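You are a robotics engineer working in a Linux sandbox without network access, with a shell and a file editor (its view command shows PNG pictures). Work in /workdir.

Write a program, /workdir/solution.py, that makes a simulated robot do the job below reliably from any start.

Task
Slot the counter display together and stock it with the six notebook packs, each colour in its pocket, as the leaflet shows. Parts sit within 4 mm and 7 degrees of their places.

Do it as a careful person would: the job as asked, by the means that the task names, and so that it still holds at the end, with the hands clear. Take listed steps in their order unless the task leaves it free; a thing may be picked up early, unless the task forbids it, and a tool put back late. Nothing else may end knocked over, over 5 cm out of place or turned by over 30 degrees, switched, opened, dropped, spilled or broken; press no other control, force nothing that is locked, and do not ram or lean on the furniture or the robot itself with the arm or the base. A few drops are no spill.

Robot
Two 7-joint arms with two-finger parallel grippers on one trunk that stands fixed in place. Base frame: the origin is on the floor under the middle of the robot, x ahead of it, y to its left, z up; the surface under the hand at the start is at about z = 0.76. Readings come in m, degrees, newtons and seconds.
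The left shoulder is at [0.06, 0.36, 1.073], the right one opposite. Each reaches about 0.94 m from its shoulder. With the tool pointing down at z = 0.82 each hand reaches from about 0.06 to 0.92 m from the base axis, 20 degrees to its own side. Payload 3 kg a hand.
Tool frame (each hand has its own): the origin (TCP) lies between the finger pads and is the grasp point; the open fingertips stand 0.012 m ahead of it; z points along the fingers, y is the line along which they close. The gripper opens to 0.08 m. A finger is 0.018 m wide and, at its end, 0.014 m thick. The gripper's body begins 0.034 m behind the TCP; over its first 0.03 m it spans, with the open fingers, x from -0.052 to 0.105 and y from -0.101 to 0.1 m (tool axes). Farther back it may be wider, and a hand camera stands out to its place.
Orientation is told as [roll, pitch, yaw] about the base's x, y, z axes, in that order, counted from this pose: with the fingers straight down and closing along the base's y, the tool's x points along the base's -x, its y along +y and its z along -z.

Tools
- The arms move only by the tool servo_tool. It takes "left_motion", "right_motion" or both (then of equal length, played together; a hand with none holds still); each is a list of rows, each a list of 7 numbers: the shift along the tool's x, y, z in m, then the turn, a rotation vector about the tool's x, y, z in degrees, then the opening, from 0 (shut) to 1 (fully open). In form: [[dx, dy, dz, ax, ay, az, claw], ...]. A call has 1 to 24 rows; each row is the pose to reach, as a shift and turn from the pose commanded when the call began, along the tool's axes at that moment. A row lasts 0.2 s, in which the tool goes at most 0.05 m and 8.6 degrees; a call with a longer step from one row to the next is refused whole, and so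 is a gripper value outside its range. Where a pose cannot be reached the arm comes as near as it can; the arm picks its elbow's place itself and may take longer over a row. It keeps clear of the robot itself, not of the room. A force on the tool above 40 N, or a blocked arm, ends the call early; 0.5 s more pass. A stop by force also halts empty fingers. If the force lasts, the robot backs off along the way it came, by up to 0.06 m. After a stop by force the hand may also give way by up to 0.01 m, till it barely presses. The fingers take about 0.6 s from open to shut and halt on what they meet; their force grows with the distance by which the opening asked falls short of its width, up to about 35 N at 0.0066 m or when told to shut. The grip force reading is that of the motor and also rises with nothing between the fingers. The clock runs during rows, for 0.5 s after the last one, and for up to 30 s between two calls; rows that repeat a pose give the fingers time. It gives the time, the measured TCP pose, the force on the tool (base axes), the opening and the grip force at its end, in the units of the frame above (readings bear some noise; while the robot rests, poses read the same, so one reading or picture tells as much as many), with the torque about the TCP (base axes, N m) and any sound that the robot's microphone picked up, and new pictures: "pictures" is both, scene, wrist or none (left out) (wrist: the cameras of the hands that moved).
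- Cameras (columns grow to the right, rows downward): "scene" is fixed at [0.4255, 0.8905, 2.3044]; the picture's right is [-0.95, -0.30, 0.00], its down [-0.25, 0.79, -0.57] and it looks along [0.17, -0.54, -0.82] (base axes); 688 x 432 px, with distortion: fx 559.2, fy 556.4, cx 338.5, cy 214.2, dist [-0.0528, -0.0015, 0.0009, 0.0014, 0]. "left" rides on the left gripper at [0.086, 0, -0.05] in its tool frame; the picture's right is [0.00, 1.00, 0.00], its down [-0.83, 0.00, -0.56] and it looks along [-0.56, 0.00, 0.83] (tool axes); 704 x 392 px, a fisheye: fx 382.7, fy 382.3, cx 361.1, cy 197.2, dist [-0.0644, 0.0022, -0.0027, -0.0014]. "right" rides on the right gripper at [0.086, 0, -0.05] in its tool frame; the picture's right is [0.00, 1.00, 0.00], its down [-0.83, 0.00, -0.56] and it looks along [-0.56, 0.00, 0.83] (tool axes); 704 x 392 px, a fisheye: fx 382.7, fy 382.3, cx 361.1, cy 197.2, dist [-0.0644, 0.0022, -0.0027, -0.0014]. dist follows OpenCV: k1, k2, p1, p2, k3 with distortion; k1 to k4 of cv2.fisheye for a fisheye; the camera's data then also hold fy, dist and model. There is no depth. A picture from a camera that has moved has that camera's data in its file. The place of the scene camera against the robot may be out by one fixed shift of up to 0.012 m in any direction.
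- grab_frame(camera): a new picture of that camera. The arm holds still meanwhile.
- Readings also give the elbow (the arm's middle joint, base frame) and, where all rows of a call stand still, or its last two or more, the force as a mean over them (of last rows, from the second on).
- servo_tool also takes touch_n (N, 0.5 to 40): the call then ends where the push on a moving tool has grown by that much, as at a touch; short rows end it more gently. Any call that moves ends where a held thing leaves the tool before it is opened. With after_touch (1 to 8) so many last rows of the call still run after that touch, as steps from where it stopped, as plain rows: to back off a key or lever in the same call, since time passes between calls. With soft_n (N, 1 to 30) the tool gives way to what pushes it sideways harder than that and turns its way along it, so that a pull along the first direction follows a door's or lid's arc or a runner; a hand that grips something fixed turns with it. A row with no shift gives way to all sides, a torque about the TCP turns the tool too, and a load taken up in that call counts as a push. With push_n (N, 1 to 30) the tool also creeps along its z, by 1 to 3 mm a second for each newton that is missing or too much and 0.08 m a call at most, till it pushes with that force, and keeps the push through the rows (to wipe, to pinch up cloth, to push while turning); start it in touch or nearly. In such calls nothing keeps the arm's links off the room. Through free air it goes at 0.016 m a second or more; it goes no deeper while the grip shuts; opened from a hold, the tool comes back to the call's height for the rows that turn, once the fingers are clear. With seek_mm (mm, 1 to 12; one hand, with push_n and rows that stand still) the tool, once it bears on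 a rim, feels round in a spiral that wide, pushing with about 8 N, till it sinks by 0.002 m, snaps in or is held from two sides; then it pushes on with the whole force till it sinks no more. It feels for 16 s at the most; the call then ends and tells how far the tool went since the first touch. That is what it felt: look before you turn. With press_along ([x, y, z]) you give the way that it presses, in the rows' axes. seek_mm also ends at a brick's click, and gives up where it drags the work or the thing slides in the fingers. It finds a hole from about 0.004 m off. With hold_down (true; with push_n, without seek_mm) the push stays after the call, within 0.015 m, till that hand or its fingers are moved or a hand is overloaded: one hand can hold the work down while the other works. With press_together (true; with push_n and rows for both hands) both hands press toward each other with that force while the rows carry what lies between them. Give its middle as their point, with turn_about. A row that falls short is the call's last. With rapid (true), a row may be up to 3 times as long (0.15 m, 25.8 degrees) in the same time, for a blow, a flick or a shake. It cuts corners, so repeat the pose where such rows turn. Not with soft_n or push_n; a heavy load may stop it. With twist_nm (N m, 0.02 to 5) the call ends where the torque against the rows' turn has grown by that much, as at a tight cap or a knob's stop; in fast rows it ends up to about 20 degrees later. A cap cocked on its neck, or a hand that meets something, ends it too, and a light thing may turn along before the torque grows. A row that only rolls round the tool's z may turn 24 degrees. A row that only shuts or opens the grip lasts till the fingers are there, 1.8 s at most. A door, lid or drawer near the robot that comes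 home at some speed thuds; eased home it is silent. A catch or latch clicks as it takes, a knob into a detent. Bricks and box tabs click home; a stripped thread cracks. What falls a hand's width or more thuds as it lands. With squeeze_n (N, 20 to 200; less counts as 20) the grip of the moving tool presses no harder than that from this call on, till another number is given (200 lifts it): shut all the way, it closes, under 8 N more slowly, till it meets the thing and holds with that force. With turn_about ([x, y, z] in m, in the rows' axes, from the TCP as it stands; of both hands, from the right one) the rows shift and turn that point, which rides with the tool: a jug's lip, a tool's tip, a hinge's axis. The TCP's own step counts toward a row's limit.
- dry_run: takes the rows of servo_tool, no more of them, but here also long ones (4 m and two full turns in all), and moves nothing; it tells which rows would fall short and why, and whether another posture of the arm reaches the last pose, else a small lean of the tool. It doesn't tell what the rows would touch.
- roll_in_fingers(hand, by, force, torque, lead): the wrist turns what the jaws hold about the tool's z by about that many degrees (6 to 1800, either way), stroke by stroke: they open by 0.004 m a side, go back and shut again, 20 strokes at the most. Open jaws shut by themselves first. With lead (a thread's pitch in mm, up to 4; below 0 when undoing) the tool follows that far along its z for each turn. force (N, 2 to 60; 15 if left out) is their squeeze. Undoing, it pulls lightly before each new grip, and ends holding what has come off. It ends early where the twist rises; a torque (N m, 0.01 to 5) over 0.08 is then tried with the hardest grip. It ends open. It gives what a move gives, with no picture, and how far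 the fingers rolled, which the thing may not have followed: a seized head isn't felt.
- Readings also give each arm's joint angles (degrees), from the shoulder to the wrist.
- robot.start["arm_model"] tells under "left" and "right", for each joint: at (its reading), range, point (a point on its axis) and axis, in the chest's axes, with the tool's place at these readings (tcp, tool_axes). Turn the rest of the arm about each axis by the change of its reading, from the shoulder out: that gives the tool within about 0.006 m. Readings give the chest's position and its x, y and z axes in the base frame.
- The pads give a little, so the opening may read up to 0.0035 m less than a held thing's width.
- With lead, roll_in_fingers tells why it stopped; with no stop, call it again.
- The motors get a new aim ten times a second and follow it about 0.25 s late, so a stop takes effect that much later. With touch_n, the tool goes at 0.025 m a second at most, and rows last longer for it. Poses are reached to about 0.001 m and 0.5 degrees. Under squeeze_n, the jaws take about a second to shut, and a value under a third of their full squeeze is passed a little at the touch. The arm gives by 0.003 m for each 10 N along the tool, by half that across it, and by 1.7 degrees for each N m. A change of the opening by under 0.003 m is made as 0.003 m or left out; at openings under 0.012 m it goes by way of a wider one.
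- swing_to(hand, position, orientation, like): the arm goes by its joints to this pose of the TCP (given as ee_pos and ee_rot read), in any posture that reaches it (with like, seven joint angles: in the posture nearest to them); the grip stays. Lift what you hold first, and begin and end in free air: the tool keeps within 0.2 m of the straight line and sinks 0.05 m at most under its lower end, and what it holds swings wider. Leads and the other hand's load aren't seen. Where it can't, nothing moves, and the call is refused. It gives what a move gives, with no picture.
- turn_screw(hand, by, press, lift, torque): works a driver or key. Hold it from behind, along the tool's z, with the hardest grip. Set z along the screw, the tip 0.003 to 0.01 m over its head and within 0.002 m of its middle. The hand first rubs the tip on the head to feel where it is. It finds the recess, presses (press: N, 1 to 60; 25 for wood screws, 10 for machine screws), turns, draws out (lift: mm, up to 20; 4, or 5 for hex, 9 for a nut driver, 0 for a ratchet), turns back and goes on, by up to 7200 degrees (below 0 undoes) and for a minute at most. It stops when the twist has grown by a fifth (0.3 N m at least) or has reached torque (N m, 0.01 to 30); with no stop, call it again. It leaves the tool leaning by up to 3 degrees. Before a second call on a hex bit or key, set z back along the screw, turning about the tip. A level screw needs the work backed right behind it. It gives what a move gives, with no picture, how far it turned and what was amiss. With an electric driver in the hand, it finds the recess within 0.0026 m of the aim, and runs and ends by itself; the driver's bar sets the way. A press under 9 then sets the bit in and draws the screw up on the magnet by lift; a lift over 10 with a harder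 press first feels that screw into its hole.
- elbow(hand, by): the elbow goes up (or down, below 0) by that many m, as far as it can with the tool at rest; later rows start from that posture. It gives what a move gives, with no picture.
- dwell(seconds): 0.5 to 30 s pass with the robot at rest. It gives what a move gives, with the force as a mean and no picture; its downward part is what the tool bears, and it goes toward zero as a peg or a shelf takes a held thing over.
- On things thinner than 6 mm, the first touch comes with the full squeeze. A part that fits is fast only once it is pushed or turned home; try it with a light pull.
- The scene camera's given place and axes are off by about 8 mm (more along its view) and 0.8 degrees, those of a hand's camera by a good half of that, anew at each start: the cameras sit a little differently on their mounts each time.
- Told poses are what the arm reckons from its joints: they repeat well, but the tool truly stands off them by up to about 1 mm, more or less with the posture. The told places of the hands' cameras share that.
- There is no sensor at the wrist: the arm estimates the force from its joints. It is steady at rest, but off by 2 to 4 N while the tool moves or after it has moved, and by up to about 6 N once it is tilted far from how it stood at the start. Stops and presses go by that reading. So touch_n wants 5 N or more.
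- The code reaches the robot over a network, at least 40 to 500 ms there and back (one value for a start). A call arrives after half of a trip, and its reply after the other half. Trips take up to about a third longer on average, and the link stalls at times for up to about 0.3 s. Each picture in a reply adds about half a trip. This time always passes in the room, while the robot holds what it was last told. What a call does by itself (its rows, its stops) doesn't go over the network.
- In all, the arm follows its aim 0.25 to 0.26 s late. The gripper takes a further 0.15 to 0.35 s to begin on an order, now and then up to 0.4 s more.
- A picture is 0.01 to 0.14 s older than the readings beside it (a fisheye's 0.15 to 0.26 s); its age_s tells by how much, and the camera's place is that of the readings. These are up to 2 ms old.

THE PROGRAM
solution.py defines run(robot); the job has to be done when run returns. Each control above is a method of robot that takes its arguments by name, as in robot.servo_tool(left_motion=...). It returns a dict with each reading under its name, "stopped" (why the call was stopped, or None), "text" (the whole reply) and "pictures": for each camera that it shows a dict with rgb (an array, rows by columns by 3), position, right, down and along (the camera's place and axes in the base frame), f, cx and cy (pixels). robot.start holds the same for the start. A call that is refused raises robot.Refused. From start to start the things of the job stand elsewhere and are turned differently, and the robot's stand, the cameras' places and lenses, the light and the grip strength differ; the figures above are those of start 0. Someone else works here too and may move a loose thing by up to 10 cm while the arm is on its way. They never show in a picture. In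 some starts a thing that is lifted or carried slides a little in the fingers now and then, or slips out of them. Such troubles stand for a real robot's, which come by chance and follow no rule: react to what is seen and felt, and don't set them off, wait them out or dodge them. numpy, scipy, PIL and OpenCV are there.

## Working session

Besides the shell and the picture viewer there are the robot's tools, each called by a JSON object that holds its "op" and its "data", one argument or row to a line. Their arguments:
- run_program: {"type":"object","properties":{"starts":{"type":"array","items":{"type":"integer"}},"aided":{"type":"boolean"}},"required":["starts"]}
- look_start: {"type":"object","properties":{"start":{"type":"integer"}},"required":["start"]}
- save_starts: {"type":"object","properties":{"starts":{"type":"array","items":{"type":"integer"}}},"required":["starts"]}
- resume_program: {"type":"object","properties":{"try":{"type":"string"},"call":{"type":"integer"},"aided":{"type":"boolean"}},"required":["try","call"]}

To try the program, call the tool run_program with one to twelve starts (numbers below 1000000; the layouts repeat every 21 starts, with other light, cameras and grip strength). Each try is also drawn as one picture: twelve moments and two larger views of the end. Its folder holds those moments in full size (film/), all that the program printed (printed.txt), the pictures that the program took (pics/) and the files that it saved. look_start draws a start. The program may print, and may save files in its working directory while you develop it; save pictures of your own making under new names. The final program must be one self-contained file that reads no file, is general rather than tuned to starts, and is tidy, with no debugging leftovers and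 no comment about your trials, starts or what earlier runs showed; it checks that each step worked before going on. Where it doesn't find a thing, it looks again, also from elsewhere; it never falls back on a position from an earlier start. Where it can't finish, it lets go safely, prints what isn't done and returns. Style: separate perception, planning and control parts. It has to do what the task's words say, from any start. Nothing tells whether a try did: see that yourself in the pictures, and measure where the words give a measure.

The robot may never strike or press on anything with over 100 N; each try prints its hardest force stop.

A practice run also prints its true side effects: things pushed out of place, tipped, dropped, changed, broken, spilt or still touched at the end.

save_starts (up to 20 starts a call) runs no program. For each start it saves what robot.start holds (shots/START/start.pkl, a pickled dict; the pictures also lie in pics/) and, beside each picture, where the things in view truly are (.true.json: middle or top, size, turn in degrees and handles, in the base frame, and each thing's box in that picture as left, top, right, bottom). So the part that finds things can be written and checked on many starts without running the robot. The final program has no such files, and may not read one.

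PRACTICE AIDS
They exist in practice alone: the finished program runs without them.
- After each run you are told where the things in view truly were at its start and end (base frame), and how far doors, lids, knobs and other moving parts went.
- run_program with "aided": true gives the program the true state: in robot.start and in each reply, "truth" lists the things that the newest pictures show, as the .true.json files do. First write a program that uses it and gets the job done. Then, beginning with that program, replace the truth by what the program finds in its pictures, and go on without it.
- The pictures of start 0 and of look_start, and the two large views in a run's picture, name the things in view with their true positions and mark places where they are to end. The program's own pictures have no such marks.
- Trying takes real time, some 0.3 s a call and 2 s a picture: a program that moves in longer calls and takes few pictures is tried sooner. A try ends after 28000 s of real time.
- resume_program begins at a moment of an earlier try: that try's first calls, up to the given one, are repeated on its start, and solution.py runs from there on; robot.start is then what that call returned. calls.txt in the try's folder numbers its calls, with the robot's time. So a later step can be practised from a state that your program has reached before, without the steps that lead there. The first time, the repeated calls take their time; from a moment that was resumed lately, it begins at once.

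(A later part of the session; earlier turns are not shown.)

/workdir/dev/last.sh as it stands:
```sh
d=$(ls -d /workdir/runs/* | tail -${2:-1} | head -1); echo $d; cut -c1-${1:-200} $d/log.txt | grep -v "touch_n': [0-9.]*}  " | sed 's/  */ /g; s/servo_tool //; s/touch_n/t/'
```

```bash
bash /workdir/dev/last.sh
```

```text
/workdir/runs/016_start0
[ 194 391.6] ===== fit panel
[ 194 391.6] slide board rack (0.00 -55.00 0.00 | 0.00 0.00 0.00)
[ 197 398.3] confirm low riser True (-3.33 -1.82 0.00 | 0.00 -0.00 0.01) sup 0.85
[ 202 406.6] close_on low riser left (0.0 0.0 29.0 | 0.00 0.00 -180.00) True w 0.0292
[ 205 414.2] lower 17.0 left 1.6
[ 210 422.5] confirm board rack True (-1.15 0.44 0.00 | -0.00 0.00 0.13) sup 0.73
[ 210 422.5] part price board True (0.18 0.21 0.00 | 0.16 0.00 -0.03) sup 0.94
[ 215 431.6] close_on price board left (0.0 0.0 45.0 | 0.00 0.00 0.00) True w 0.0035
[ 222 447.0] confirm board rack True (1.43 2.40 -0.00 | -0.00 0.00 -0.09) sup 0.87
[ 222 447.0] part panel True (-0.41 0.86 0.00 | 0.40 0.00 0.04) sup 0.80
[ 227 455.6] close_on panel left (56.7 0.0 141.0 | 0.00 0.00 -180.00) True w 0.0041
[ 235 475.3] held True moved (-1.60 0.35 0.47 | 0.25 -0.13 -0.13) disp (0.02 -0.07 -0.24 | -0.04 0.01 0.01) rel (111.0 -11.0 64.4 | 0.04 2.14 89.79) sup 0.92 0.72
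[ 241 481.4] held True moved (0.43 0.12 -1.90 | -0.03 0.05 -0.28) disp (0.03 -0.05 -0.11 | -0.06 0.03 0.00) rel (109.7 -10.7 33.0 | -0.22 2.66 89.47) sup 0.89 0.76
[ 246 490.7] lower 16.6 left 0.3
[ 248 494.7] lower 9.2 left 2.6
[ 248 494.7] inserted, height -0.9
[ 253 500.0] part panel True (0.14 0.05 -1.12 | 0.05 -0.36 -0.01) sup 0.82
[ 253 500.0] ===== fit price board
[ 255 505.9] part price board True (-0.06 0.25 0.00 | 0.35 0.00 0.01) sup 0.92
[ 263 518.0] close_on price board left (-50.0 0.0 45.0 | 0.00 0.00 0.00) True w 0.0032
[ 268 525.9] held True moved (0.69 0.26 1.19 | -0.08 0.06 -0.02) disp (0.00 -0.12 0.30 | -0.22 0.04 -0.04) rel (0.6 -67.1 111.5 | 0.24 0.12 0.01) sup 0.87 0.83
[ 274 532.1] held True moved (0.20 -0.13 0.39 | 0.08 0.11 -0.00) disp (-0.09 -0.15 0.40 | -0.27 0.11 -0.06) rel (0.2 -67.1 76.1 | 0.38 0.15 0.01) sup 0.85 0.93
[ 279 543.2] . {'t': 8.0} STOP row 22 (left hand): touch l [0.4682 0.0002 0.8304] F[-2.1, -1.1, 0.1] w0.0032
[ 279 543.2] lower 51.5 left 3.2
[ 279 543.2] inserted, height 0.3
[ 284 548.4] part price board True (-0.62 -0.07 0.20 | 0.04 0.05 -0.08) sup 0.97
[ 284 548.4] ===== fit low board
[ 286 554.0] part low board True (-0.02 0.37 0.00 | 0.43 -0.00 -0.05) sup 0.96
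[ 292 563.6] close_on low board left (-50.0 0.0 75.0 | 0.00 0.00 0.00) True w 0.0032
[ 297 571.0] held True moved (-0.83 -0.37 0.29 | -0.70 0.11 -0.11) disp (0.07 -0.08 0.20 | -0.12 -0.02 -0.01) rel (-0.8 -29.8 142.0 | -0.58 0.13 -0.00) sup 0.94 0.86
[ 303 577.4] held True moved (0.52 -0.17 0.26 | 0.15 0.16 0.05) disp (-0.02 -0.09 0.22 | -0.18 0.04 -0.02) rel (0.6 -29.5 106.2 | 0.13 -0.07 0.05) sup 0.91 0.88
[ 308 587.6] . {'t': 8.0} STOP row 14 (left hand): touch l [ 0.5061 -0.0033 0.8866] F[0.4, 0.1, -0.6] w0.0035
[ 308 587.6] lower 81.5 left 29.9
[ 312 590.6] held True moved (0.15 -0.20 0.03 | -0.14 0.04 -0.06) disp (-0.03 -0.12 0.28 | -0.23 0.05 -0.05) rel (-0.7 -28.7 106.3 | 0.14 -0.04 -0.05) sup 0.90 0.89
[ 317 600.9] . {'t': 8.0} STOP row 14 (left hand): touch l [ 0.5066 -0.0033 0.8872] F[-1.4, 0.1, -0.7] w0.0035
[ 317 600.9] lower 81.5 left 29.8
[ 321 603.9] held True moved (-0.24 0.37 -0.04 | 0.02 -0.13 0.00) disp (0.02 -0.15 0.37 | -0.27 0.02 -0.07) rel (-0.3 -29.5 105.2 | 0.20 -0.14 -0.05) sup 0.92 0.86
[ 326 614.2] . {'t': 8.0} STOP row 14 (left hand): touch l [ 0.507 -0.0032 0.8873] F[-3.8, 0.6, 2.0] w0.0032
[ 326 614.2] lower 81.5 left 29.3
[ 330 617.1] held True moved (0.16 0.50 -0.42 | 0.57 -0.17 0.04) disp (0.09 -0.12 0.22 | -0.21 -0.02 -0.01) rel (0.1 -27.5 106.4 | 0.71 -0.18 0.44) sup 0.92 0.88
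[ 336 622.9] held True moved (0.05 0.20 0.86 | 0.18 0.12 0.00) disp (-0.00 -0.14 0.27 | -0.23 0.03 -0.04) rel (-0.0 -30.3 103.4 | 0.41 -0.20 0.48) sup 0.91 0.85
[ 342 628.7] held True moved (0.03 -0.12 -0.67 | 0.06 -0.14 0.01) disp (0.04 -0.15 0.16 | -0.21 0.00 -0.03) rel (-0.1 -29.6 102.8 | 0.45 -0.21 -0.03) sup 0.90 0.89
[ 347 639.1] . {'t': 8.0} STOP row 14 (left hand): touch l [ 0.5066 -0.003 0.887 ] F[-1.4, -1.0, -0.6] w0.0032
[ 347 639.1] lower 81.5 left 28.8
[ 351 642.0] held True moved (0.24 0.12 0.44 | 0.02 -0.01 -0.07) disp (0.01 -0.13 0.25 | -0.21 0.01 -0.04) rel (-0.1 -28.6 106.7 | -0.24 -0.03 0.33) sup 0.91 0.88
[ 357 647.9] held True moved (-0.00 0.29 0.26 | 0.07 0.03 0.01) disp (0.01 -0.13 0.29 | -0.23 0.03 -0.02) rel (0.3 -30.5 103.7 | -0.15 -0.02 0.31) sup 0.91 0.89
[ 362 652.6] held True moved (0.06 -0.07 -0.53 | 0.01 -0.08 0.03) disp (0.05 -0.12 0.23 | -0.20 0.01 -0.02) rel (-0.2 -29.9 103.4 | -0.16 -0.08 0.33) sup 0.92 0.87
[ 367 662.9] . {'t': 8.0} STOP row 14 (left hand): touch l [ 0.5077 -0.0025 0.888 ] F[0.1, -0.7, -0.4] w0.0032
[ 367 662.9] lower 81.5 left 30.8
[ 371 666.0] held True moved (-0.18 -0.12 0.19 | -0.12 0.06 0.00) disp (0.05 -0.13 0.27 | -0.23 0.01 -0.02) rel (0.0 -29.3 106.1 | 0.24 0.28 0.37) sup 0.91 0.87
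[ 376 676.2] . {'t': 8.0} STOP row 14 (left hand): touch l [ 0.5063 -0.002 0.8866] F[-1.0, -0.1, -1.8] w0.0032
[ 376 676.2] lower 81.5 left 29.7
[ 378 679.2] EXC Traceback (most recent call last):
 File "solution.py", line 1919, in run
 File "solution.py", line 1801, in run
 File "solution.py", line 1795, in <lambda>
 File "solution.py", line 1785, in fit
 File "solution.py", line 1747, in insert
<run_path>.Trouble: the low board does not go in
[ 378 679.2] end; cpu 14
```

```bash
cd /workdir && wc -l src/*.py && cat src/a_model.py
```

```text
  347 src/a_model.py
  416 src/b_perception.py
  365 src/c_planning.py
   87 src/d_control.py
  588 src/e_job.py
 1803 total
"""Builds the counter display and stocks it, step by step as its leaflet shows.

Parts of this file:
  MODEL       shapes of the kit, of its racks and of the hands; the leaflet's places
  PERCEPTION  finds those shapes in the hand cameras' pictures
  PLANNING    reach, clearance, routes, grasps and the building site
  CONTROL     moves the arms and the fingers
  JOB         the leaflet's steps, each one checked before the next
"""
import itertools

import cv2
import numpy as np
from scipy.optimize import linear_sum_assignment
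from scipy.spatial.transform import Rotation

# ======================================================================================
# MODEL
# A thing's frame: origin in the middle of its foot, x to the right, y to the back, z up.
# Lengths are in m and angles in degrees.
# ======================================================================================

TABLE_Z = 0.76
HANDS = ("left", "right")
EX, EY, EZ = np.eye(3)


def pose(position=(0, 0, 0), yaw=0.0, pitch=0.0, roll=0.0):
    matrix = np.eye(4)
    matrix[:3, :3] = Rotation.from_euler("xyz", [roll, pitch, yaw], degrees=True).as_matrix()
    matrix[:3, 3] = position
    return matrix


def step_pose(step):
    """The pose(s) of a shift and a rotation vector, given as six numbers."""
    step = np.asarray(step, float)
    matrix = np.zeros(step.shape[:-1] + (4, 4))
    matrix[..., :3, :3] = Rotation.from_rotvec(step[..., 3:], degrees=True).as_matrix()
    matrix[..., :3, 3] = step[..., :3]
    matrix[..., 3, 3] = 1
    return matrix


def pose_step(matrix):
    return np.r_[matrix[:3, 3], Rotation.from_matrix(matrix[:3, :3]).as_rotvec(degrees=True)]


def inverse(matrix):
    result = np.eye(4)
    result[:3, :3] = matrix[:3, :3].T
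    result[:3, 3] = -matrix[:3, :3].T @ matrix[:3, 3]
    return result


def rigid(matrix):
    """The pose, rid of the rounding errors that products of poses gather."""
    result, turn = matrix.copy(), matrix[:3, :3]
    result[:3, :3] = 1.5 * turn - 0.5 * turn @ turn.T @ turn
    return result


def apply(matrix, points):
    return np.asarray(points) @ matrix[:3, :3].T + matrix[:3, 3]


def raised(matrix, height):
    return pose((0, 0, height)) @ matrix


def blend(start, end, share):
    return start @ step_pose(pose_step(inverse(start) @ end) * share)


def gap_between(first, second):
    """Distance and angle between two poses."""
    step = pose_step(inverse(first) @ second)
    return np.linalg.norm(step[:3]), np.linalg.norm(step[3:])


def yaw_of(matrix):
    return np.degrees(np.arctan2(matrix[1, 0], matrix[0, 0]))


def wrap(angle, period=360.0):
    return (angle + period / 2) % period - period / 2


def unit(vector):
    vector = np.asarray(vector, float)
    return vector / np.maximum(np.linalg.norm(vector, axis=-1, keepdims=True), 1e-12)


class Shape:
    """Boxes that fill a thing, and points along its edges with the two faces that meet there."""

    SPACING = 0.004

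    def __init__(self):
        self.lows, self.highs = np.zeros((0, 3)), np.zeros((0, 3))
        self.edges = np.zeros((0, 6, 3))  # point, direction, then normal and breadth of each face

    @property
    def size(self):
        return self.highs.max(0) - self.lows.min(0)

    @property
    def middle(self):
        return (self.highs.max(0) + self.lows.min(0)) / 2

    def fill(self, low, high):
        self.lows, self.highs = np.vstack([self.lows, low]), np.vstack([self.highs, high])
        return self

    def edge(self, start, end, *faces):
        start, end = np.asarray(start, float), np.asarray(end, float)
        count = max(1, round(np.linalg.norm(end - start) / self.SPACING))
        rows = np.tile([start, unit(end - start), *faces], (count, 1, 1))
        rows[:, 0] += np.outer((np.arange(count) + 0.5) / count, end - start)
        self.edges = np.concatenate([self.edges, rows])

    def box(self, low, high, along=(0, 1, 2), foot=True):
        """A box with its edges along the given axes."""
        ends, size, axes = np.array([low, high], float), np.subtract(high, low), np.eye(3)
        for axis in along:
            a, b = [i for i in range(3) if i != axis]
            for i, j in itertools.product((0, 1), repeat=2):
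                if b == 2 and j == 0 and not foot:
                    continue
                start = ends[0].copy()
                start[a], start[b] = ends[i, a], ends[j, b]
                out_a, out_b = axes[a] * (2 * i - 1), axes[b] * (2 * j - 1)
                self.edge(start, start + axes[axis] * size[axis],
                          out_a, -out_b * size[b], out_b, -out_a * size[a])
        return self.fill(low, high)

    def block(self, x, y, top, bottom=0.0, at=(0, 0), **options):
        return self.box([at[0] - x / 2, at[1] - y / 2, bottom],
                        [at[0] + x / 2, at[1] + y / 2, top], **options)

    def recess(self, at, x, y, top, depth):
        """The rim of a slot or hole in a top face."""
        for out, half, run in ((EX, x / 2, EY * y / 2), (EY, y / 2, EX * x / 2)):
            for side in (-1, 1):
                middle = np.array([*at, top]) + side * half * out
                self.edge(middle - run, middle + run, EZ, side * out * 0.015, -side * out, -EZ * depth)

    def plate(self, outline, thickness):
        """A flat part in the x-z plane; the outline runs anticlockwise."""
        corners = np.array([[x, 0, z] for x, z in outline])
        sides = np.roll(corners, -1, 0) - corners
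        outs, half = unit(np.cross(EY, sides)), EY * thickness / 2
        for i, (corner, side, out) in enumerate(zip(corners, sides, outs)):
            if np.linalg.norm(side) > 0.003:
                for face in (-1, 1):
                    self.edge(corner + face * half, corner + side + face * half,
                              face * EY, -out * 0.02, out, -face * 2 * half)
            if unit(sides[i - 1]) @ out > 0.3:
                self.edge(corner - half, corner + half, out, side, outs[i - 1], -sides[i - 1])
        return self


PLATE = 0.004                                   # thickness of panels and boards
PLINTH_TOP, SLOT_DEPTH = 0.026, 0.018
SLOT_X, SLOT_Y = (-0.11, 0.0, 0.11), -0.0105
HOLE_X, HOLE_Y = (-0.055, 0.055), 0.0745
NOTCH_AT = (-0.0567, -0.0189, 0.0189, 0.0567)   # along a panel, from its low end
BOARD_HEIGHT = {"price board": 0.045, "low board": 0.075, "high board": 0.105, "tall board": 0.135}
POST_SIDE, POST_LENGTH, POST_SLOT = 0.014, 0.2535, 0.025
RACK_FLOOR = 0.006


def plinth_shape():
    shape = Shape().block(0.27, 0.193, PLINTH_TOP)
    for x in SLOT_X:
        shape.recess((x, SLOT_Y), 0.0046, 0.1412, PLINTH_TOP, SLOT_DEPTH)
    for x in HOLE_X:
        shape.recess((x, HOLE_Y), 0.0148, 0.0148, PLINTH_TOP, SLOT_DEPTH)
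    return shape


def panel_shape():
    shape, flat, notch, bevel, t = Shape(), 0.0133, 0.0024, 0.0018, PLATE / 2
    outline = [(-0.07, bevel), (-0.07 + bevel, 0), (0.07 - bevel, 0), (0.07, bevel)]
    for at, height in reversed(list(zip(NOTCH_AT, BOARD_HEIGHT.values()))):
        top = height + SLOT_DEPTH
        outline += [(at + flat, top), (at + notch + bevel, top), (at + notch, top - bevel),
                    (at + notch, top - 0.028), (at - notch, top - 0.028), (at - notch, top - bevel),
                    (at - notch - bevel, top), (at - flat, top)]
        shape.fill([at - flat, -t, 0], [at - notch, t, top])
        shape.fill([at - notch, -t, 0], [at + notch, t, top - 0.028])
        shape.fill([at + notch, -t, 0], [at + flat, t, top])
        if at < NOTCH_AT[-1]:
            shape.fill([at + flat, -t, 0], [at + flat + 0.0056, t, top + 0.007])
            shape.fill([at + flat + 0.0056, -t, 0], [at + flat + 0.0112, t, top + 0.022])
    return shape.plate(outline, PLATE)


def board_shape(height, slots=SLOT_X):
    shape, slot, bevel, t, deep = Shape(), 0.0024, 0.0018, PLATE / 2, height - 0.0275
    outline, left = [(-0.125, height), (-0.125, 0)], -0.125
    for x in slots:
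        outline += [(x - slot - bevel, 0), (x - slot, bevel), (x - slot, deep),
                    (x + slot, deep), (x + slot, bevel), (x + slot + bevel, 0)]
        shape.fill([left, -t, 0], [x - slot, t, height])
        shape.fill([x - slot, -t, deep], [x + slot, t, height])
        left = x + slot
    shape.fill([left, -t, 0], [0.125, t, height])
    return shape.plate(outline + [(0.125, 0), (0.125, height)], PLATE)


def post_shape():
    """Its slot runs along its y."""
    half, slot, bevel, top, floor = POST_SIDE / 2, 0.0024, 0.0012, POST_LENGTH, POST_LENGTH - POST_SLOT
    side = [(half, 0), (half, top), (slot + bevel, top), (slot, top - bevel), (slot, floor)]
    shape = Shape().plate(side + [(-x, z) for x, z in reversed(side)], POST_SIDE)
    shape.fill([-half, -half, 0], [half, half, floor])
    return shape.fill([-half, -half, floor], [-slot, half, top]).fill([slot, -half, floor], [half, half, top])


def pack_shape():
    tray = Shape().block(0.1, 0.03, 0.034)
    return tray.block(0.09, 0.029, 0.147, 0.034, foot=False)


def board_rack_shape():
    shape = Shape().block(0.2, 0.297, RACK_FLOOR, along=(1,))
    for row, side in itertools.product(range(8), (-1, 1)):
        shape.block(0.2, 0.006, 0.022, RACK_FLOOR, (0, -0.14 + 0.04 * row + side * 0.0055), foot=False)
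    return shape


def pack_rack_shape():
    shape = Shape().block(0.252, 0.166, RACK_FLOOR, along=(1,))
    for y, side in itertools.product((-0.06, 0, 0.06), (-1, 1)):
        shape.block(0.252, 0.006, 0.026, RACK_FLOOR, (0, y + side * 0.02), foot=False)
    return shape


SHAPES = {
    "plinth": plinth_shape(),
    "panel": panel_shape(),
    **{name: board_shape(height) for name, height in BOARD_HEIGHT.items()},
    "header": board_shape(0.075, ()),
    "low riser": Shape().block(0.101, 0.03, 0.03),
    "tall riser": Shape().block(0.101, 0.03, 0.06),
    "pack": pack_shape(),
    "post": post_shape(),
    "board rack": board_rack_shape(),
    "pack rack": pack_rack_shape(),
    "post stand": Shape().block(0.15, 0.06, 0.005, foot=False).block(0.15, 0.04, 0.0335, 0.005, foot=False),
}

# Colours as (red - green, blue - green) over the sum, after balancing on the table.
COLOURS = {
    "white": (0.0, -0.01), "wood": (0.11, -0.11), "yellow": (0.12, -0.38), "navy": (-0.10, 0.30),
    "red": (0.52, 0.0), "pink": (0.28, 0.12), "purple": (0.32, 0.23), "blue": (-0.28, 0.29),
    "green": (-0.42, -0.33), "orange": (0.30, -0.29),
}
KIND_COLOUR = {"panel": "navy", "header": "yellow", "pack": "white", **dict.fromkeys(BOARD_HEIGHT, "white")}

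# The leaflet's pockets, by rows from the front, each as (left, right).
POCKETS = (("blue", "orange"), ("red", "green"), ("pink", "purple"))
POCKET_FLOOR = (0.0, 0.03, 0.06)

# What the racks hold, and where.
BOARD_RACK = [(kind, pose((-0.009 * (kind == "panel"), -0.14 + 0.04 * row, RACK_FLOOR)))
              for row, kind in enumerate(("price board", "header", "low board", "high board",
                                          "panel", "panel", "panel", "tall board"))]
PACK_RACK = [("pack", pose((x, y, RACK_FLOOR))) for y in (-0.06, 0, 0.06) for x in (-0.065, 0.065)]
POST_STAND = [("post", pose((x, 0, RACK_FLOOR), yaw=90)) for x in (-0.04, 0.04)]


def panel_place(x):
    return pose((x, SLOT_Y, PLINTH_TOP - SLOT_DEPTH), yaw=90)


def board_place(kind):
    return pose((0, SLOT_Y + NOTCH_AT[list(BOARD_HEIGHT).index(kind)], PLINTH_TOP))


def pocket_place(row, side, height=0.0):
    y = SLOT_Y + (NOTCH_AT[row] + NOTCH_AT[row + 1]) / 2
    return pose(((-0.055, 0.055)[side], y, PLINTH_TOP + height))


def post_place(x):
    return pose((x, HOLE_Y, PLINTH_TOP - SLOT_DEPTH), yaw=90)


HEADER_PLACE = pose((0, HOLE_Y, PLINTH_TOP - SLOT_DEPTH + POST_LENGTH - POST_SLOT))


class Body:
    """A thing in the room, where it is believed to be."""

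    def __init__(self, kind, place, shape=None):
        self.kind, self.pose = kind, place
        self.shape = shape or SHAPES[kind]
        self.colour = KIND_COLOUR.get(kind, "wood")
        self.name = kind

    @property
    def middle(self):
        return apply(self.pose, self.shape.middle)


def loaded(kind, contents=()):
    """A thing that stands on the table, followed by the things that it holds."""
    return [Body(kind, np.eye(4)), *(Body(part, place) for part, place in contents)]


def move_bodies(bodies, motion):
    for body in bodies:
        body.pose = rigid(motion @ body.pose)


def place_bodies(bodies, place):
    """Puts the first body at the place, and takes the others along."""
    move_bodies(bodies, place @ inverse(bodies[0].pose))


FULL_OPENING, FINGER_TIP = 0.08, 0.012


def finger_shape(opening):
    shape = Shape()
    for side in (-1, 1):
        for x, inner, outer, z0, z1 in ((0.009, 0, 0.017, 0.003, FINGER_TIP),
                                        (0.0095, 0, 0.021, -0.009, 0.003),
                                        (0.0105, 0.002, 0.0265, -0.034, -0.009)):
            y0, y1 = sorted((side * (opening / 2 + inner), side * (opening / 2 + outer)))
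            shape.fill([-x, y0, z0], [x, y1, z1])
    return shape


PALM = (Shape()
        .fill([-0.021, -0.102, -0.05], [0.021, 0.102, -0.034])
        .fill([-0.032, -0.104, -0.105], [0.032, 0.104, -0.05])
        .fill([-0.053, -0.04, -0.075], [-0.028, 0.04, -0.034])
        .fill([0.03, -0.015, -0.1], [0.07, 0.015, -0.055])
        .fill([0.065, -0.025, -0.075], [0.106, 0.025, -0.034])
        .fill([-0.05, -0.05, -0.28], [0.05, 0.05, -0.105]))


def hand_bodies(tool, opening):
    return [Body("fingers", tool, finger_shape(opening)), Body("palm", tool, PALM)]
```

```bash
cd /workdir && cat src/b_perception.py
```

```text
# ======================================================================================
# PERCEPTION
# ======================================================================================

WORK_AREA = ((0.33, 1.08), (-0.68, 0.68))

# How a thing on the table is first spotted: a colour, the heights at which it shows, its blur,
# where on the thing it is, the thing's possible turns, and how far off the spot may be.
ANY_TURN, HALF_TURN, FACING = range(0, 360, 30), range(0, 180, 30), range(-150, -29, 30)
CLUES = {
    "plinth": ("wood", [0.026], 0.045, (0, 0), ANY_TURN, 0.045),
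    "board rack": ("navy", [0.09, 0.12], 0.025, (0, 0.06), FACING, 0.06),
    "pack rack": ("cover", [0.1, 0.13], 0.05, (0, 0), FACING, 0.07),
    "post stand": ("wood", [0.15, 0.18, 0.21, 0.24], 0.004, (0.04, 0), ANY_TURN, 0.025),
    "low riser": ("wood", [0.025], 0.012, (0, 0), HALF_TURN, 0.03),
    "tall riser": ("wood", [0.045], 0.012, (0, 0), HALF_TURN, 0.03),
}


class View:
    """One picture of a hand's fisheye camera, with that camera's place."""

    BINS = 8

    def __init__(self, picture, hand, mount, tools, openings):
        self.hand, self.rgb = hand, np.asarray(picture["rgb"])
        axes = np.array([picture["right"], picture["down"], picture["along"]], float).T
        self.told = np.eye(4)
        self.told[:3, :3] = Rotation.from_matrix(axes).as_matrix()
        self.told[:3, 3] = picture["position"]
        self.pose = self.told @ mount
        self.focus = np.array([picture["f"], picture.get("fy", picture["f"])], np.float32)
        self.centre = np.array([picture["cx"], picture["cy"]], np.float32)
        self.dist = [float(k) for k in picture["dist"][:4]]
        self.limit = np.array(self.rgb.shape[1::-1]) - 1
        self.hands = [body for h in HANDS for body in hand_bodies(tools[h], openings[h])
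                      if h != hand or body.kind == "fingers"]
        self.image = np.sqrt(cv2.GaussianBlur(self.rgb.astype(np.float32), (0, 0), 0.7) + 12) * 20
        self.maps = {}

    def project(self, points):
        return self.project_local(apply(inverse(self.pose), points))

    def project_local(self, local):
        radius = np.hypot(local[..., 0], local[..., 1]) + 1e-9
        angle = np.minimum(np.arctan2(radius, local[..., 2]), 1.4)
        a, (k1, k2, k3, k4) = angle * angle, self.dist
        scale = angle * (1 + a * (k1 + a * (k2 + a * (k3 + a * k4)))) / radius
        return local[..., :2] * scale[..., None] * self.focus + self.centre

    def shows(self, pixels, border=5):
        inside = np.all((pixels >= border) & (pixels <= self.limit - border), axis=-1)
        return inside & (np.linalg.norm(pixels - self.centre, axis=-1) < 0.97 * self.focus[0])

    def read(self, image, pixels):
        """The image's values at the nearest pixels; nothing outside of it."""
        at = np.clip(pixels + 0.5, 0, self.limit).astype(np.int32)
        return image[at[..., 1], at[..., 0]]

    def chroma(self):
        if "chroma" not in self.maps:
            smooth = cv2.GaussianBlur(self.rgb.astype(np.float32), (0, 0), 1.0) + 2
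            sample = smooth[::6, ::6].reshape(-1, 3)
            tint = np.abs(sample / sample.mean(1, keepdims=True) - 1).max(1)
            grey = sample[(tint < 0.13) & (sample[:, 1] > 70)]
            white = np.median(grey, 0) if len(grey) > 100 else np.array([175.0, 180.0, 172.0])
            red, green, blue = cv2.split(smooth / white.astype(np.float32))
            total = red + green + blue
            self.maps["chroma"] = ((red - green) / total, (blue - green) / total, total / 3)
        return self.maps["chroma"]

    def colour_map(self, colour, blur=0.0):
        """How much each pixel has that colour, from 0 to 1."""
        if (colour, blur) not in self.maps:
            if blur:
                result = cv2.GaussianBlur(self.colour_map(colour), (0, 0), blur)
            else:
                a, b, light = self.chroma()
                if colour == "cover":
                    result = np.max([self.colour_map(c) for row in POCKETS for c in row], axis=0)
                else:
                    a0, b0 = COLOURS[colour]
                    width = 0.045 + 0.2 * np.hypot(a0, b0)
                    result = 1 / (1 + (((a - a0) ** 2 + (b - b0) ** 2) / np.float32(width ** 2)) ** 3)
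                    floor = {"white": 0.3, "wood": 0.12}.get(colour, 0.04)
                    result *= np.clip(light / floor - 0.5, 0, 1)
                result[[0, -1]], result[:, [0, -1]] = 0, 0
            self.maps[colour, blur] = result
        return self.maps[colour, blur]

    def edge_maps(self, blur=0.0):
        """For each direction across an edge, how much of such an edge each pixel shows."""
        if ("edges", blur) not in self.maps:
            if blur:
                size = 2 * int(blur) + 1
                result = [cv2.GaussianBlur(cv2.dilate(m, np.ones((size, size))), (0, 0), blur * 0.7)
                          for m in self.edge_maps()]
            else:
                gx, gy = (cv2.Sobel(self.image, cv2.CV_32F, *d, scale=0.125) for d in ((1, 0), (0, 1)))
                xx, xy, yy = (cv2.GaussianBlur((p * q).sum(2), (0, 0), 0.7)
                              for p, q in ((gx, gx), (gx, gy), (gy, gy)))
                result = []
                for angle in np.arange(self.BINS) * 2 * np.pi / self.BINS:
                    across = (xx - yy) * np.float32(np.cos(angle)) + xy * np.float32(2 * np.sin(angle))
                    across = np.sqrt(np.maximum(across - 0.4 * (xx + yy), 0))
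                    result.append(across / (across + 5))
            result = np.array(result)
            result[:, [0, -1]], result[:, :, [0, -1]] = 0, 0
            self.maps["edges", blur] = result
        return self.maps["edges", blur]


def hidden(eye, points, body, margin):
    """Which points lie behind the body, grown by the margin, as seen from the eye."""
    to_local = inverse(body.pose)
    start = apply(to_local, eye)
    ray = apply(to_local, points) - start
    ray = 1 / np.where(np.abs(ray) < 1e-9, 1e-9, ray)

    def crossed(lows, highs, rays):
        one, two = (lows - margin - start) * rays[:, None], (highs + margin - start) * rays[:, None]
        enter, leave = np.minimum(one, two).max(2), np.maximum(one, two).min(2)
        return ((enter < leave) & (enter < 1) & (leave > 0)).any(1)

    lows, highs = body.shape.lows, body.shape.highs
    result = crossed(lows.min(0)[None], highs.max(0)[None], ray)
    if len(lows) > 1 and result.any():
        result[result] = crossed(lows, highs, ray[result])
    return result


def in_sight(view, points, others, own=None):
    keep = view.shows(view.project(points))
    for body in [*view.hands, *others]:
        if keep.any():
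            margin = -0.0003 if body is own else 0.002 if body in view.hands else 0.0007
            keep[keep] = ~hidden(view.pose[:3, 3], points[keep], body, margin)
    return keep


class Outline:
    """The points on a body's edges that a view should show."""

    def __init__(self, view, body, scene, most=400):
        self.view, self.body = view, body
        edges = body.shape.edges
        eye = apply(inverse(body.pose), view.pose[:3, 3])
        facing = np.einsum("nkj,nj->nk", edges[:, (2, 4)], eye - edges[:, 0]) > 0
        edges, facing = edges[facing.any(1)], facing[facing.any(1)]
        keep = in_sight(view, apply(body.pose, edges[:, 0]), {*scene, body}, body)
        edges, facing = edges[keep], facing[keep]
        pixels, along, *across = (view.project(apply(body.pose, edges[:, 0] + offset)) for offset in
                                  (0, edges[:, 1] * 1e-3, edges[:, 3] * 0.1, edges[:, 5] * 0.1))
        normals = unit(along - pixels)[:, ::-1] * (1, -1)
        breadth = np.stack([((p - pixels) * normals).sum(1) * 10 for p in across], 1)
        rim = ~facing.all(1)
        inward = np.where(facing[:, 0], breadth[:, 0], breadth[:, 1])
        normals[inward > 0] *= -1
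        keep = (rim | (np.abs(breadth).min(1) > 3.5)) & (np.linalg.norm(along - pixels, axis=1) > 0.25)
        keep = np.flatnonzero(keep)
        if len(keep) > most:
            keep = keep[np.linspace(0, len(keep) - 1, most).astype(int)]
        self.local, self.normals, self.rim = edges[keep, 0], normals[keep], rim[keep]

    def __len__(self):
        return len(self.local)

    @property
    def points(self):
        return apply(self.body.pose, self.local)

    def match(self, reach):
        """Looks across the edge for it: the pixels found, and how clear each is."""
        view, normals = self.view, self.normals
        pixels = view.project(self.points)
        offsets = np.arange(-reach - 1, reach + 1.01, 0.5)
        line = pixels[:, None] + offsets[:, None] * normals[:, None]
        profile = 0
        for side in (-1.5, 0, 1.5):
            at = (line + side * normals[:, None, ::-1] * (1, -1)).astype(np.float32)
            profile = profile + cv2.remap(view.image, at[..., 0], at[..., 1], cv2.INTER_CUBIC,
                                          borderMode=cv2.BORDER_REPLICATE) / 3
        slope = np.linalg.norm(profile[:, 2:] - profile[:, :-2], axis=2)
        before, at, after = slope[:, :-2], slope[:, 1:-1], slope[:, 2:]
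        offsets, line = offsets[2:-2], line[:, 2:-2]
        merit = np.where((at >= before) & (at > after), at / (at + 10), 0)
        merit = merit * np.exp(-(offsets / reach) ** 2)
        if self.body.colour != "white":
            colour, out = view.colour_map(self.body.colour), 2 * normals[:, None]
            contrast = view.read(colour, line - out) - view.read(colour, line + out)
            merit = merit * np.where(self.rim[:, None], 1 + 0.8 * contrast, 1)
        pick = np.arange(len(self)), merit.argmax(1)
        bend = np.minimum(before[pick] - 2 * at[pick] + after[pick], -1e-6)
        offset = offsets[pick[1]] + np.clip(0.25 * (before[pick] - after[pick]) / bend, -0.5, 0.5)
        clear = np.where(merit[pick] > 0, np.clip((at[pick] - 2.5) / 7, 0, 1), 0)
        return pixels + offset[:, None] * normals, clear

    def edginess(self, pixels, blur=0.0):
        """How much of an edge that runs the expected way the picture shows at those pixels."""
        bins = np.rint(np.arctan2(self.normals[:, 1], self.normals[:, 0]) / np.pi * View.BINS)
        at = np.clip(pixels + 0.5, 0, self.view.limit).astype(np.int32)
        return self.view.edge_maps(blur)[bins.astype(int) % View.BINS, at[..., 1], at[..., 0]]

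    def borne_out(self):
        found, _ = self.match(2.5)
        miss = np.linalg.norm(found - self.view.project(self.points), axis=1)
        return (miss < 1.3) & (self.edginess(found) > 0.25)


def outlines(views, bodies, scene, most=400):
    found = (Outline(view, body, scene, most) for view in views for body in bodies)
    return [outline for outline in found if len(outline)]


def support(views, bodies, scene):
    """The share of the expected edge points that the pictures bear out."""
    good = total = 0
    for outline in outlines(views, bodies, scene):
        good, total = good + outline.borne_out().sum(), total + len(outline)
    return good / (total + 5)


def search(views, bodies, scene, frame, spans, budget=4000, finest=1.5):
    """Moves the bodies as one, within +-spans along and about the frame's axes, to where
    edges and colours fit best. Returns the score of that fit."""
    lines = outlines(views, bodies, scene, max(30, 240 // len(bodies)))
    if sum(map(len, lines)) < 10:
        return 0.0
    spans, to_frame = np.asarray(spans, float), inverse(frame)
    axes = np.flatnonzero(spans)

    def pixels_of(line, steps):
        to_camera = (inverse(line.view.pose) @ frame @ step_pose(steps) @ to_frame).astype(np.float32)
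        local = line.points.astype(np.float32) @ to_camera[:, :3, :3].transpose(0, 2, 1)
        return line.view.project_local(local + to_camera[:, None, :3, 3])

    def score(steps, grain):
        total, blur = np.zeros(len(steps)), grain / 2 if grain > 2 else 0.0
        for line in lines:
            view, pixels = line.view, pixels_of(line, steps)
            total += line.edginess(pixels, blur).sum(1)
            if line.body.colour != "white" or line.body.kind == "pack":
                name = "cover" if line.body.kind == "pack" else line.body.colour
                colour, out = view.colour_map(name, blur), max(2, 0.7 * grain) * line.normals[line.rim]
                inside = view.read(colour, pixels[:, line.rim] - out)
                outside = view.read(colour, pixels[:, line.rim] + out)
                total += (inside - 0.7 * outside).sum(1) * (0.3 if name == "cover" else 0.8)
        return total / (sum(map(len, lines)) + 15)

    probe = np.vstack([np.zeros(6), np.diag(spans * 0.01)[axes]])
    moved = np.concatenate([((p[1:] - p[0]) * line.normals).sum(2) for line in lines
                            for p in [pixels_of(line, probe)]], axis=1)
    range_px = np.percentile(np.abs(moved), 85, axis=1) * 100
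    grain = finest
    while np.prod(2 * np.ceil(range_px / grain) + 1) > budget:
        grain *= 2
    counts = np.maximum(np.ceil(range_px / grain), 1).astype(int)
    stride = spans[axes] / counts

    def grid(ranges):
        steps = np.zeros((int(np.prod([len(r) for r in ranges])), 6))
        steps[:, axes] = np.array(list(itertools.product(*ranges))) * stride
        return steps

    steps = grid([range(-n, n + 1) for n in counts])
    while True:
        scores = score(steps, grain)
        best = np.argsort(-scores)[:24]
        if grain <= finest:
            break
        grain, stride = grain / 2, stride / 2
        steps = (steps[best, None] + grid([(-1, 0, 1)] * len(axes))).reshape(-1, 6)
        steps = np.unique(steps.round(7), axis=0)
    move_bodies(bodies, frame @ step_pose(steps[best[0]]) @ to_frame)
    return float(scores[best[0]])


class Freedom:
    """Six unknowns of a fit: bodies move together in a frame, or views each in their own.
    The spread says how far along and about each axis they are expected to move."""

    def __init__(self, members, spread, frame=None):
        self.members, self.frame, self.moved = list(members), frame, np.zeros(6)
        self.spread = np.maximum(np.asarray(spread, float), [1e-6] * 3 + [1e-4] * 3)

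    def slopes(self, line, points, gradient):
        """How the points' distances across their edges change with the six unknowns."""
        if line.body in self.members:
            frame, sign = self.frame, 1
        elif line.view in self.members:
            frame, sign = line.view.pose, -1
        else:
            return np.zeros((len(points), 6))
        turning = np.cross(points - frame[:3, 3], gradient) * np.pi / 180
        return sign * np.hstack([gradient @ frame[:3, :3], turning @ frame[:3, :3]])

    def move(self, step):
        self.moved += step
        if self.frame is None:
            for view in self.members:
                view.pose = view.pose @ step_pose(step)
        else:
            move_bodies(self.members, self.frame @ step_pose(step) @ inverse(self.frame))
            self.frame = rigid(self.frame @ step_pose(step))


def refine(views, bodies, scene, freedoms, reaches=(4, 2.5, 2)):
    """Robust least squares on the distances between expected and seen edges.
    Returns the spread that is left in each freedom's unknowns."""
    spread = np.concatenate([freedom.spread for freedom in freedoms])
    normal = np.eye(len(spread))
    for reach in reaches:
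        lines = outlines(views, bodies, scene)
        matches = [line.match(reach) for line in lines]
        for _ in range(3):
            normal = np.eye(len(spread))
            pull = -np.concatenate([freedom.moved for freedom in freedoms]) / spread
            for line, (found, clear) in zip(lines, matches):
                points = line.points
                pixels = line.view.project(points + np.vstack([np.zeros(3), np.eye(3) * 1e-5])[:, None])
                gradient = ((pixels[1:] - pixels[0]) * line.normals).sum(2).T * 1e5
                miss = ((found - pixels[0]) * line.normals).sum(1)
                slopes = np.hstack([f.slopes(line, points, gradient) for f in freedoms]) * spread
                weight = clear / (1 + (miss / (0.3 * reach)) ** 2)
                normal += slopes.T @ (slopes * weight[:, None])
                pull += slopes.T @ (weight * miss)
            step = np.linalg.solve(normal, pull) * spread
            for freedom, part in zip(freedoms, step.reshape(-1, 6)):
                freedom.move(part)
    return (np.sqrt(np.diag(np.linalg.inv(normal))) * spread).reshape(-1, 6)


def on_table(bodies, shift=0.02, turn=10.0):
    """The freedom of bodies that stand on the table with the first of them."""
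    return Freedom(bodies, [shift, shift, 0, 0, 0, turn], bodies[0].pose)


def unsteady(views, shift=0.0005, turn=0.1):
    """The freedoms of cameras that truly stand a little off their told places."""
    return [Freedom([view], [shift] * 3 + [turn] * 3) for view in views]


def colour_peaks(views, colour, heights, blur, scene, most):
    """Places on the table over which the views show that colour at those heights."""
    cell = 0.005
    x, y = np.meshgrid(np.arange(*WORK_AREA[0], cell), np.arange(*WORK_AREA[1], cell), indexing="ij")
    total, count = np.zeros(x.size), np.zeros(x.size)
    for view, height in itertools.product(views, heights):
        points = np.stack([x.ravel(), y.ravel(), np.full(x.size, TABLE_Z + height)], -1)
        seen = in_sight(view, points, [])
        shown = seen * view.read(view.colour_map(colour), view.project(points))
        lit = np.flatnonzero(shown > 0.1)
        beyond = view.pose[:3, 3] + 1.5 * unit(points[lit] - view.pose[:3, 3])
        for body in scene:
            explained = lit[hidden(view.pose[:3, 3], beyond, body, 0.004)]
            seen[explained], shown[explained] = False, 0
        total, count = total + shown, count + seen
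    level = total / np.maximum(count, 0.5 + len(heights) / 2)
    level = cv2.GaussianBlur(level.reshape(x.shape), (0, 0), blur / cell)
    peaks = []
    while len(peaks) < most and level.max() > 0.12:
        at = np.unravel_index(level.argmax(), level.shape)
        peaks.append(np.array([x[at], y[at], TABLE_Z]))
        level[np.hypot(x - x[at], y - y[at]) < 0.02 + 2 * blur] = 0
    return peaks


def hunt(views, bodies, scene, starts, shift, turn):
    """Tries the first body, with the others on it, near each start pose and leaves it at the best."""
    def search_from(start, spans, **options):
        place_bodies(bodies, start)
        return search(views, bodies, [*scene, *bodies], start, spans, **options), bodies[0].pose

    found = [search_from(start, [shift, shift, 0, 0, 0, turn], budget=600, finest=5.0) for start in starts]
    found.sort(key=lambda result: -result[0])
    found = [search_from(start, [0.01, 0.01, 0, 0, 0, 5], budget=600) for _, start in found[:5]]
    if not found:
        return 0.0
    score, best = max(found, key=lambda result: result[0])
    place_bodies(bodies, best)
    refine(views, bodies, [*scene, *bodies], [on_table(bodies), *unsteady(views, 0.001, 0.2)])
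    return score


def find(views, bodies, scene):
    """Looks for a thing that stands on the table, with what it holds, by its colour and then by
    its edges. Tells how well it fits."""
    colour, heights, blur, offset, yaws, shift = CLUES[bodies[0].kind]
    peaks = colour_peaks(views, colour, heights, blur, scene, 3)
    starts = [pose(peak, yaw) @ pose(-np.array([*offset, 0])) for peak in peaks for yaw in yaws]
    return hunt(views, bodies, scene, starts, shift, 15)


def find_loose(views, kinds, scene):
    """The best fitting loose thing of one of these kinds that is not yet part of the scene."""
    found = [(find(views, [body], scene), body) for body in (Body(kind, np.eye(4)) for kind in sorted(kinds))]
    found = [(score, body) for score, body in found if support(views, [body], scene) > 0.55]
    return max(found, key=lambda result: result[0])[1] if found else None


def pack_colours(views, packs, scene):
    """The colour of each pack's front cover; each colour is given once."""
    names = [name for row in POCKETS for name in row]
    cover = np.array([[x, -0.0152, z] for x in np.linspace(-0.03, 0.035, 9) for z in np.linspace(0.05, 0.138, 12)])
    misfit = np.ones((len(packs), len(names)))
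    for row, pack in enumerate(packs):
        points, tints = apply(pack.pose, cover), []
        for view in views:
            pixels = view.project(points[in_sight(view, points, scene, pack)])
            tints.extend(np.transpose([view.read(channel, pixels) for channel in view.chroma()[:2]]))
        if tints:
            misfit[row] = np.linalg.norm(np.median(tints, 0) - [COLOURS[name] for name in names], axis=1)
    _, columns = linear_sum_assignment(misfit ** 2)
    return [names[column] for column in columns]
```

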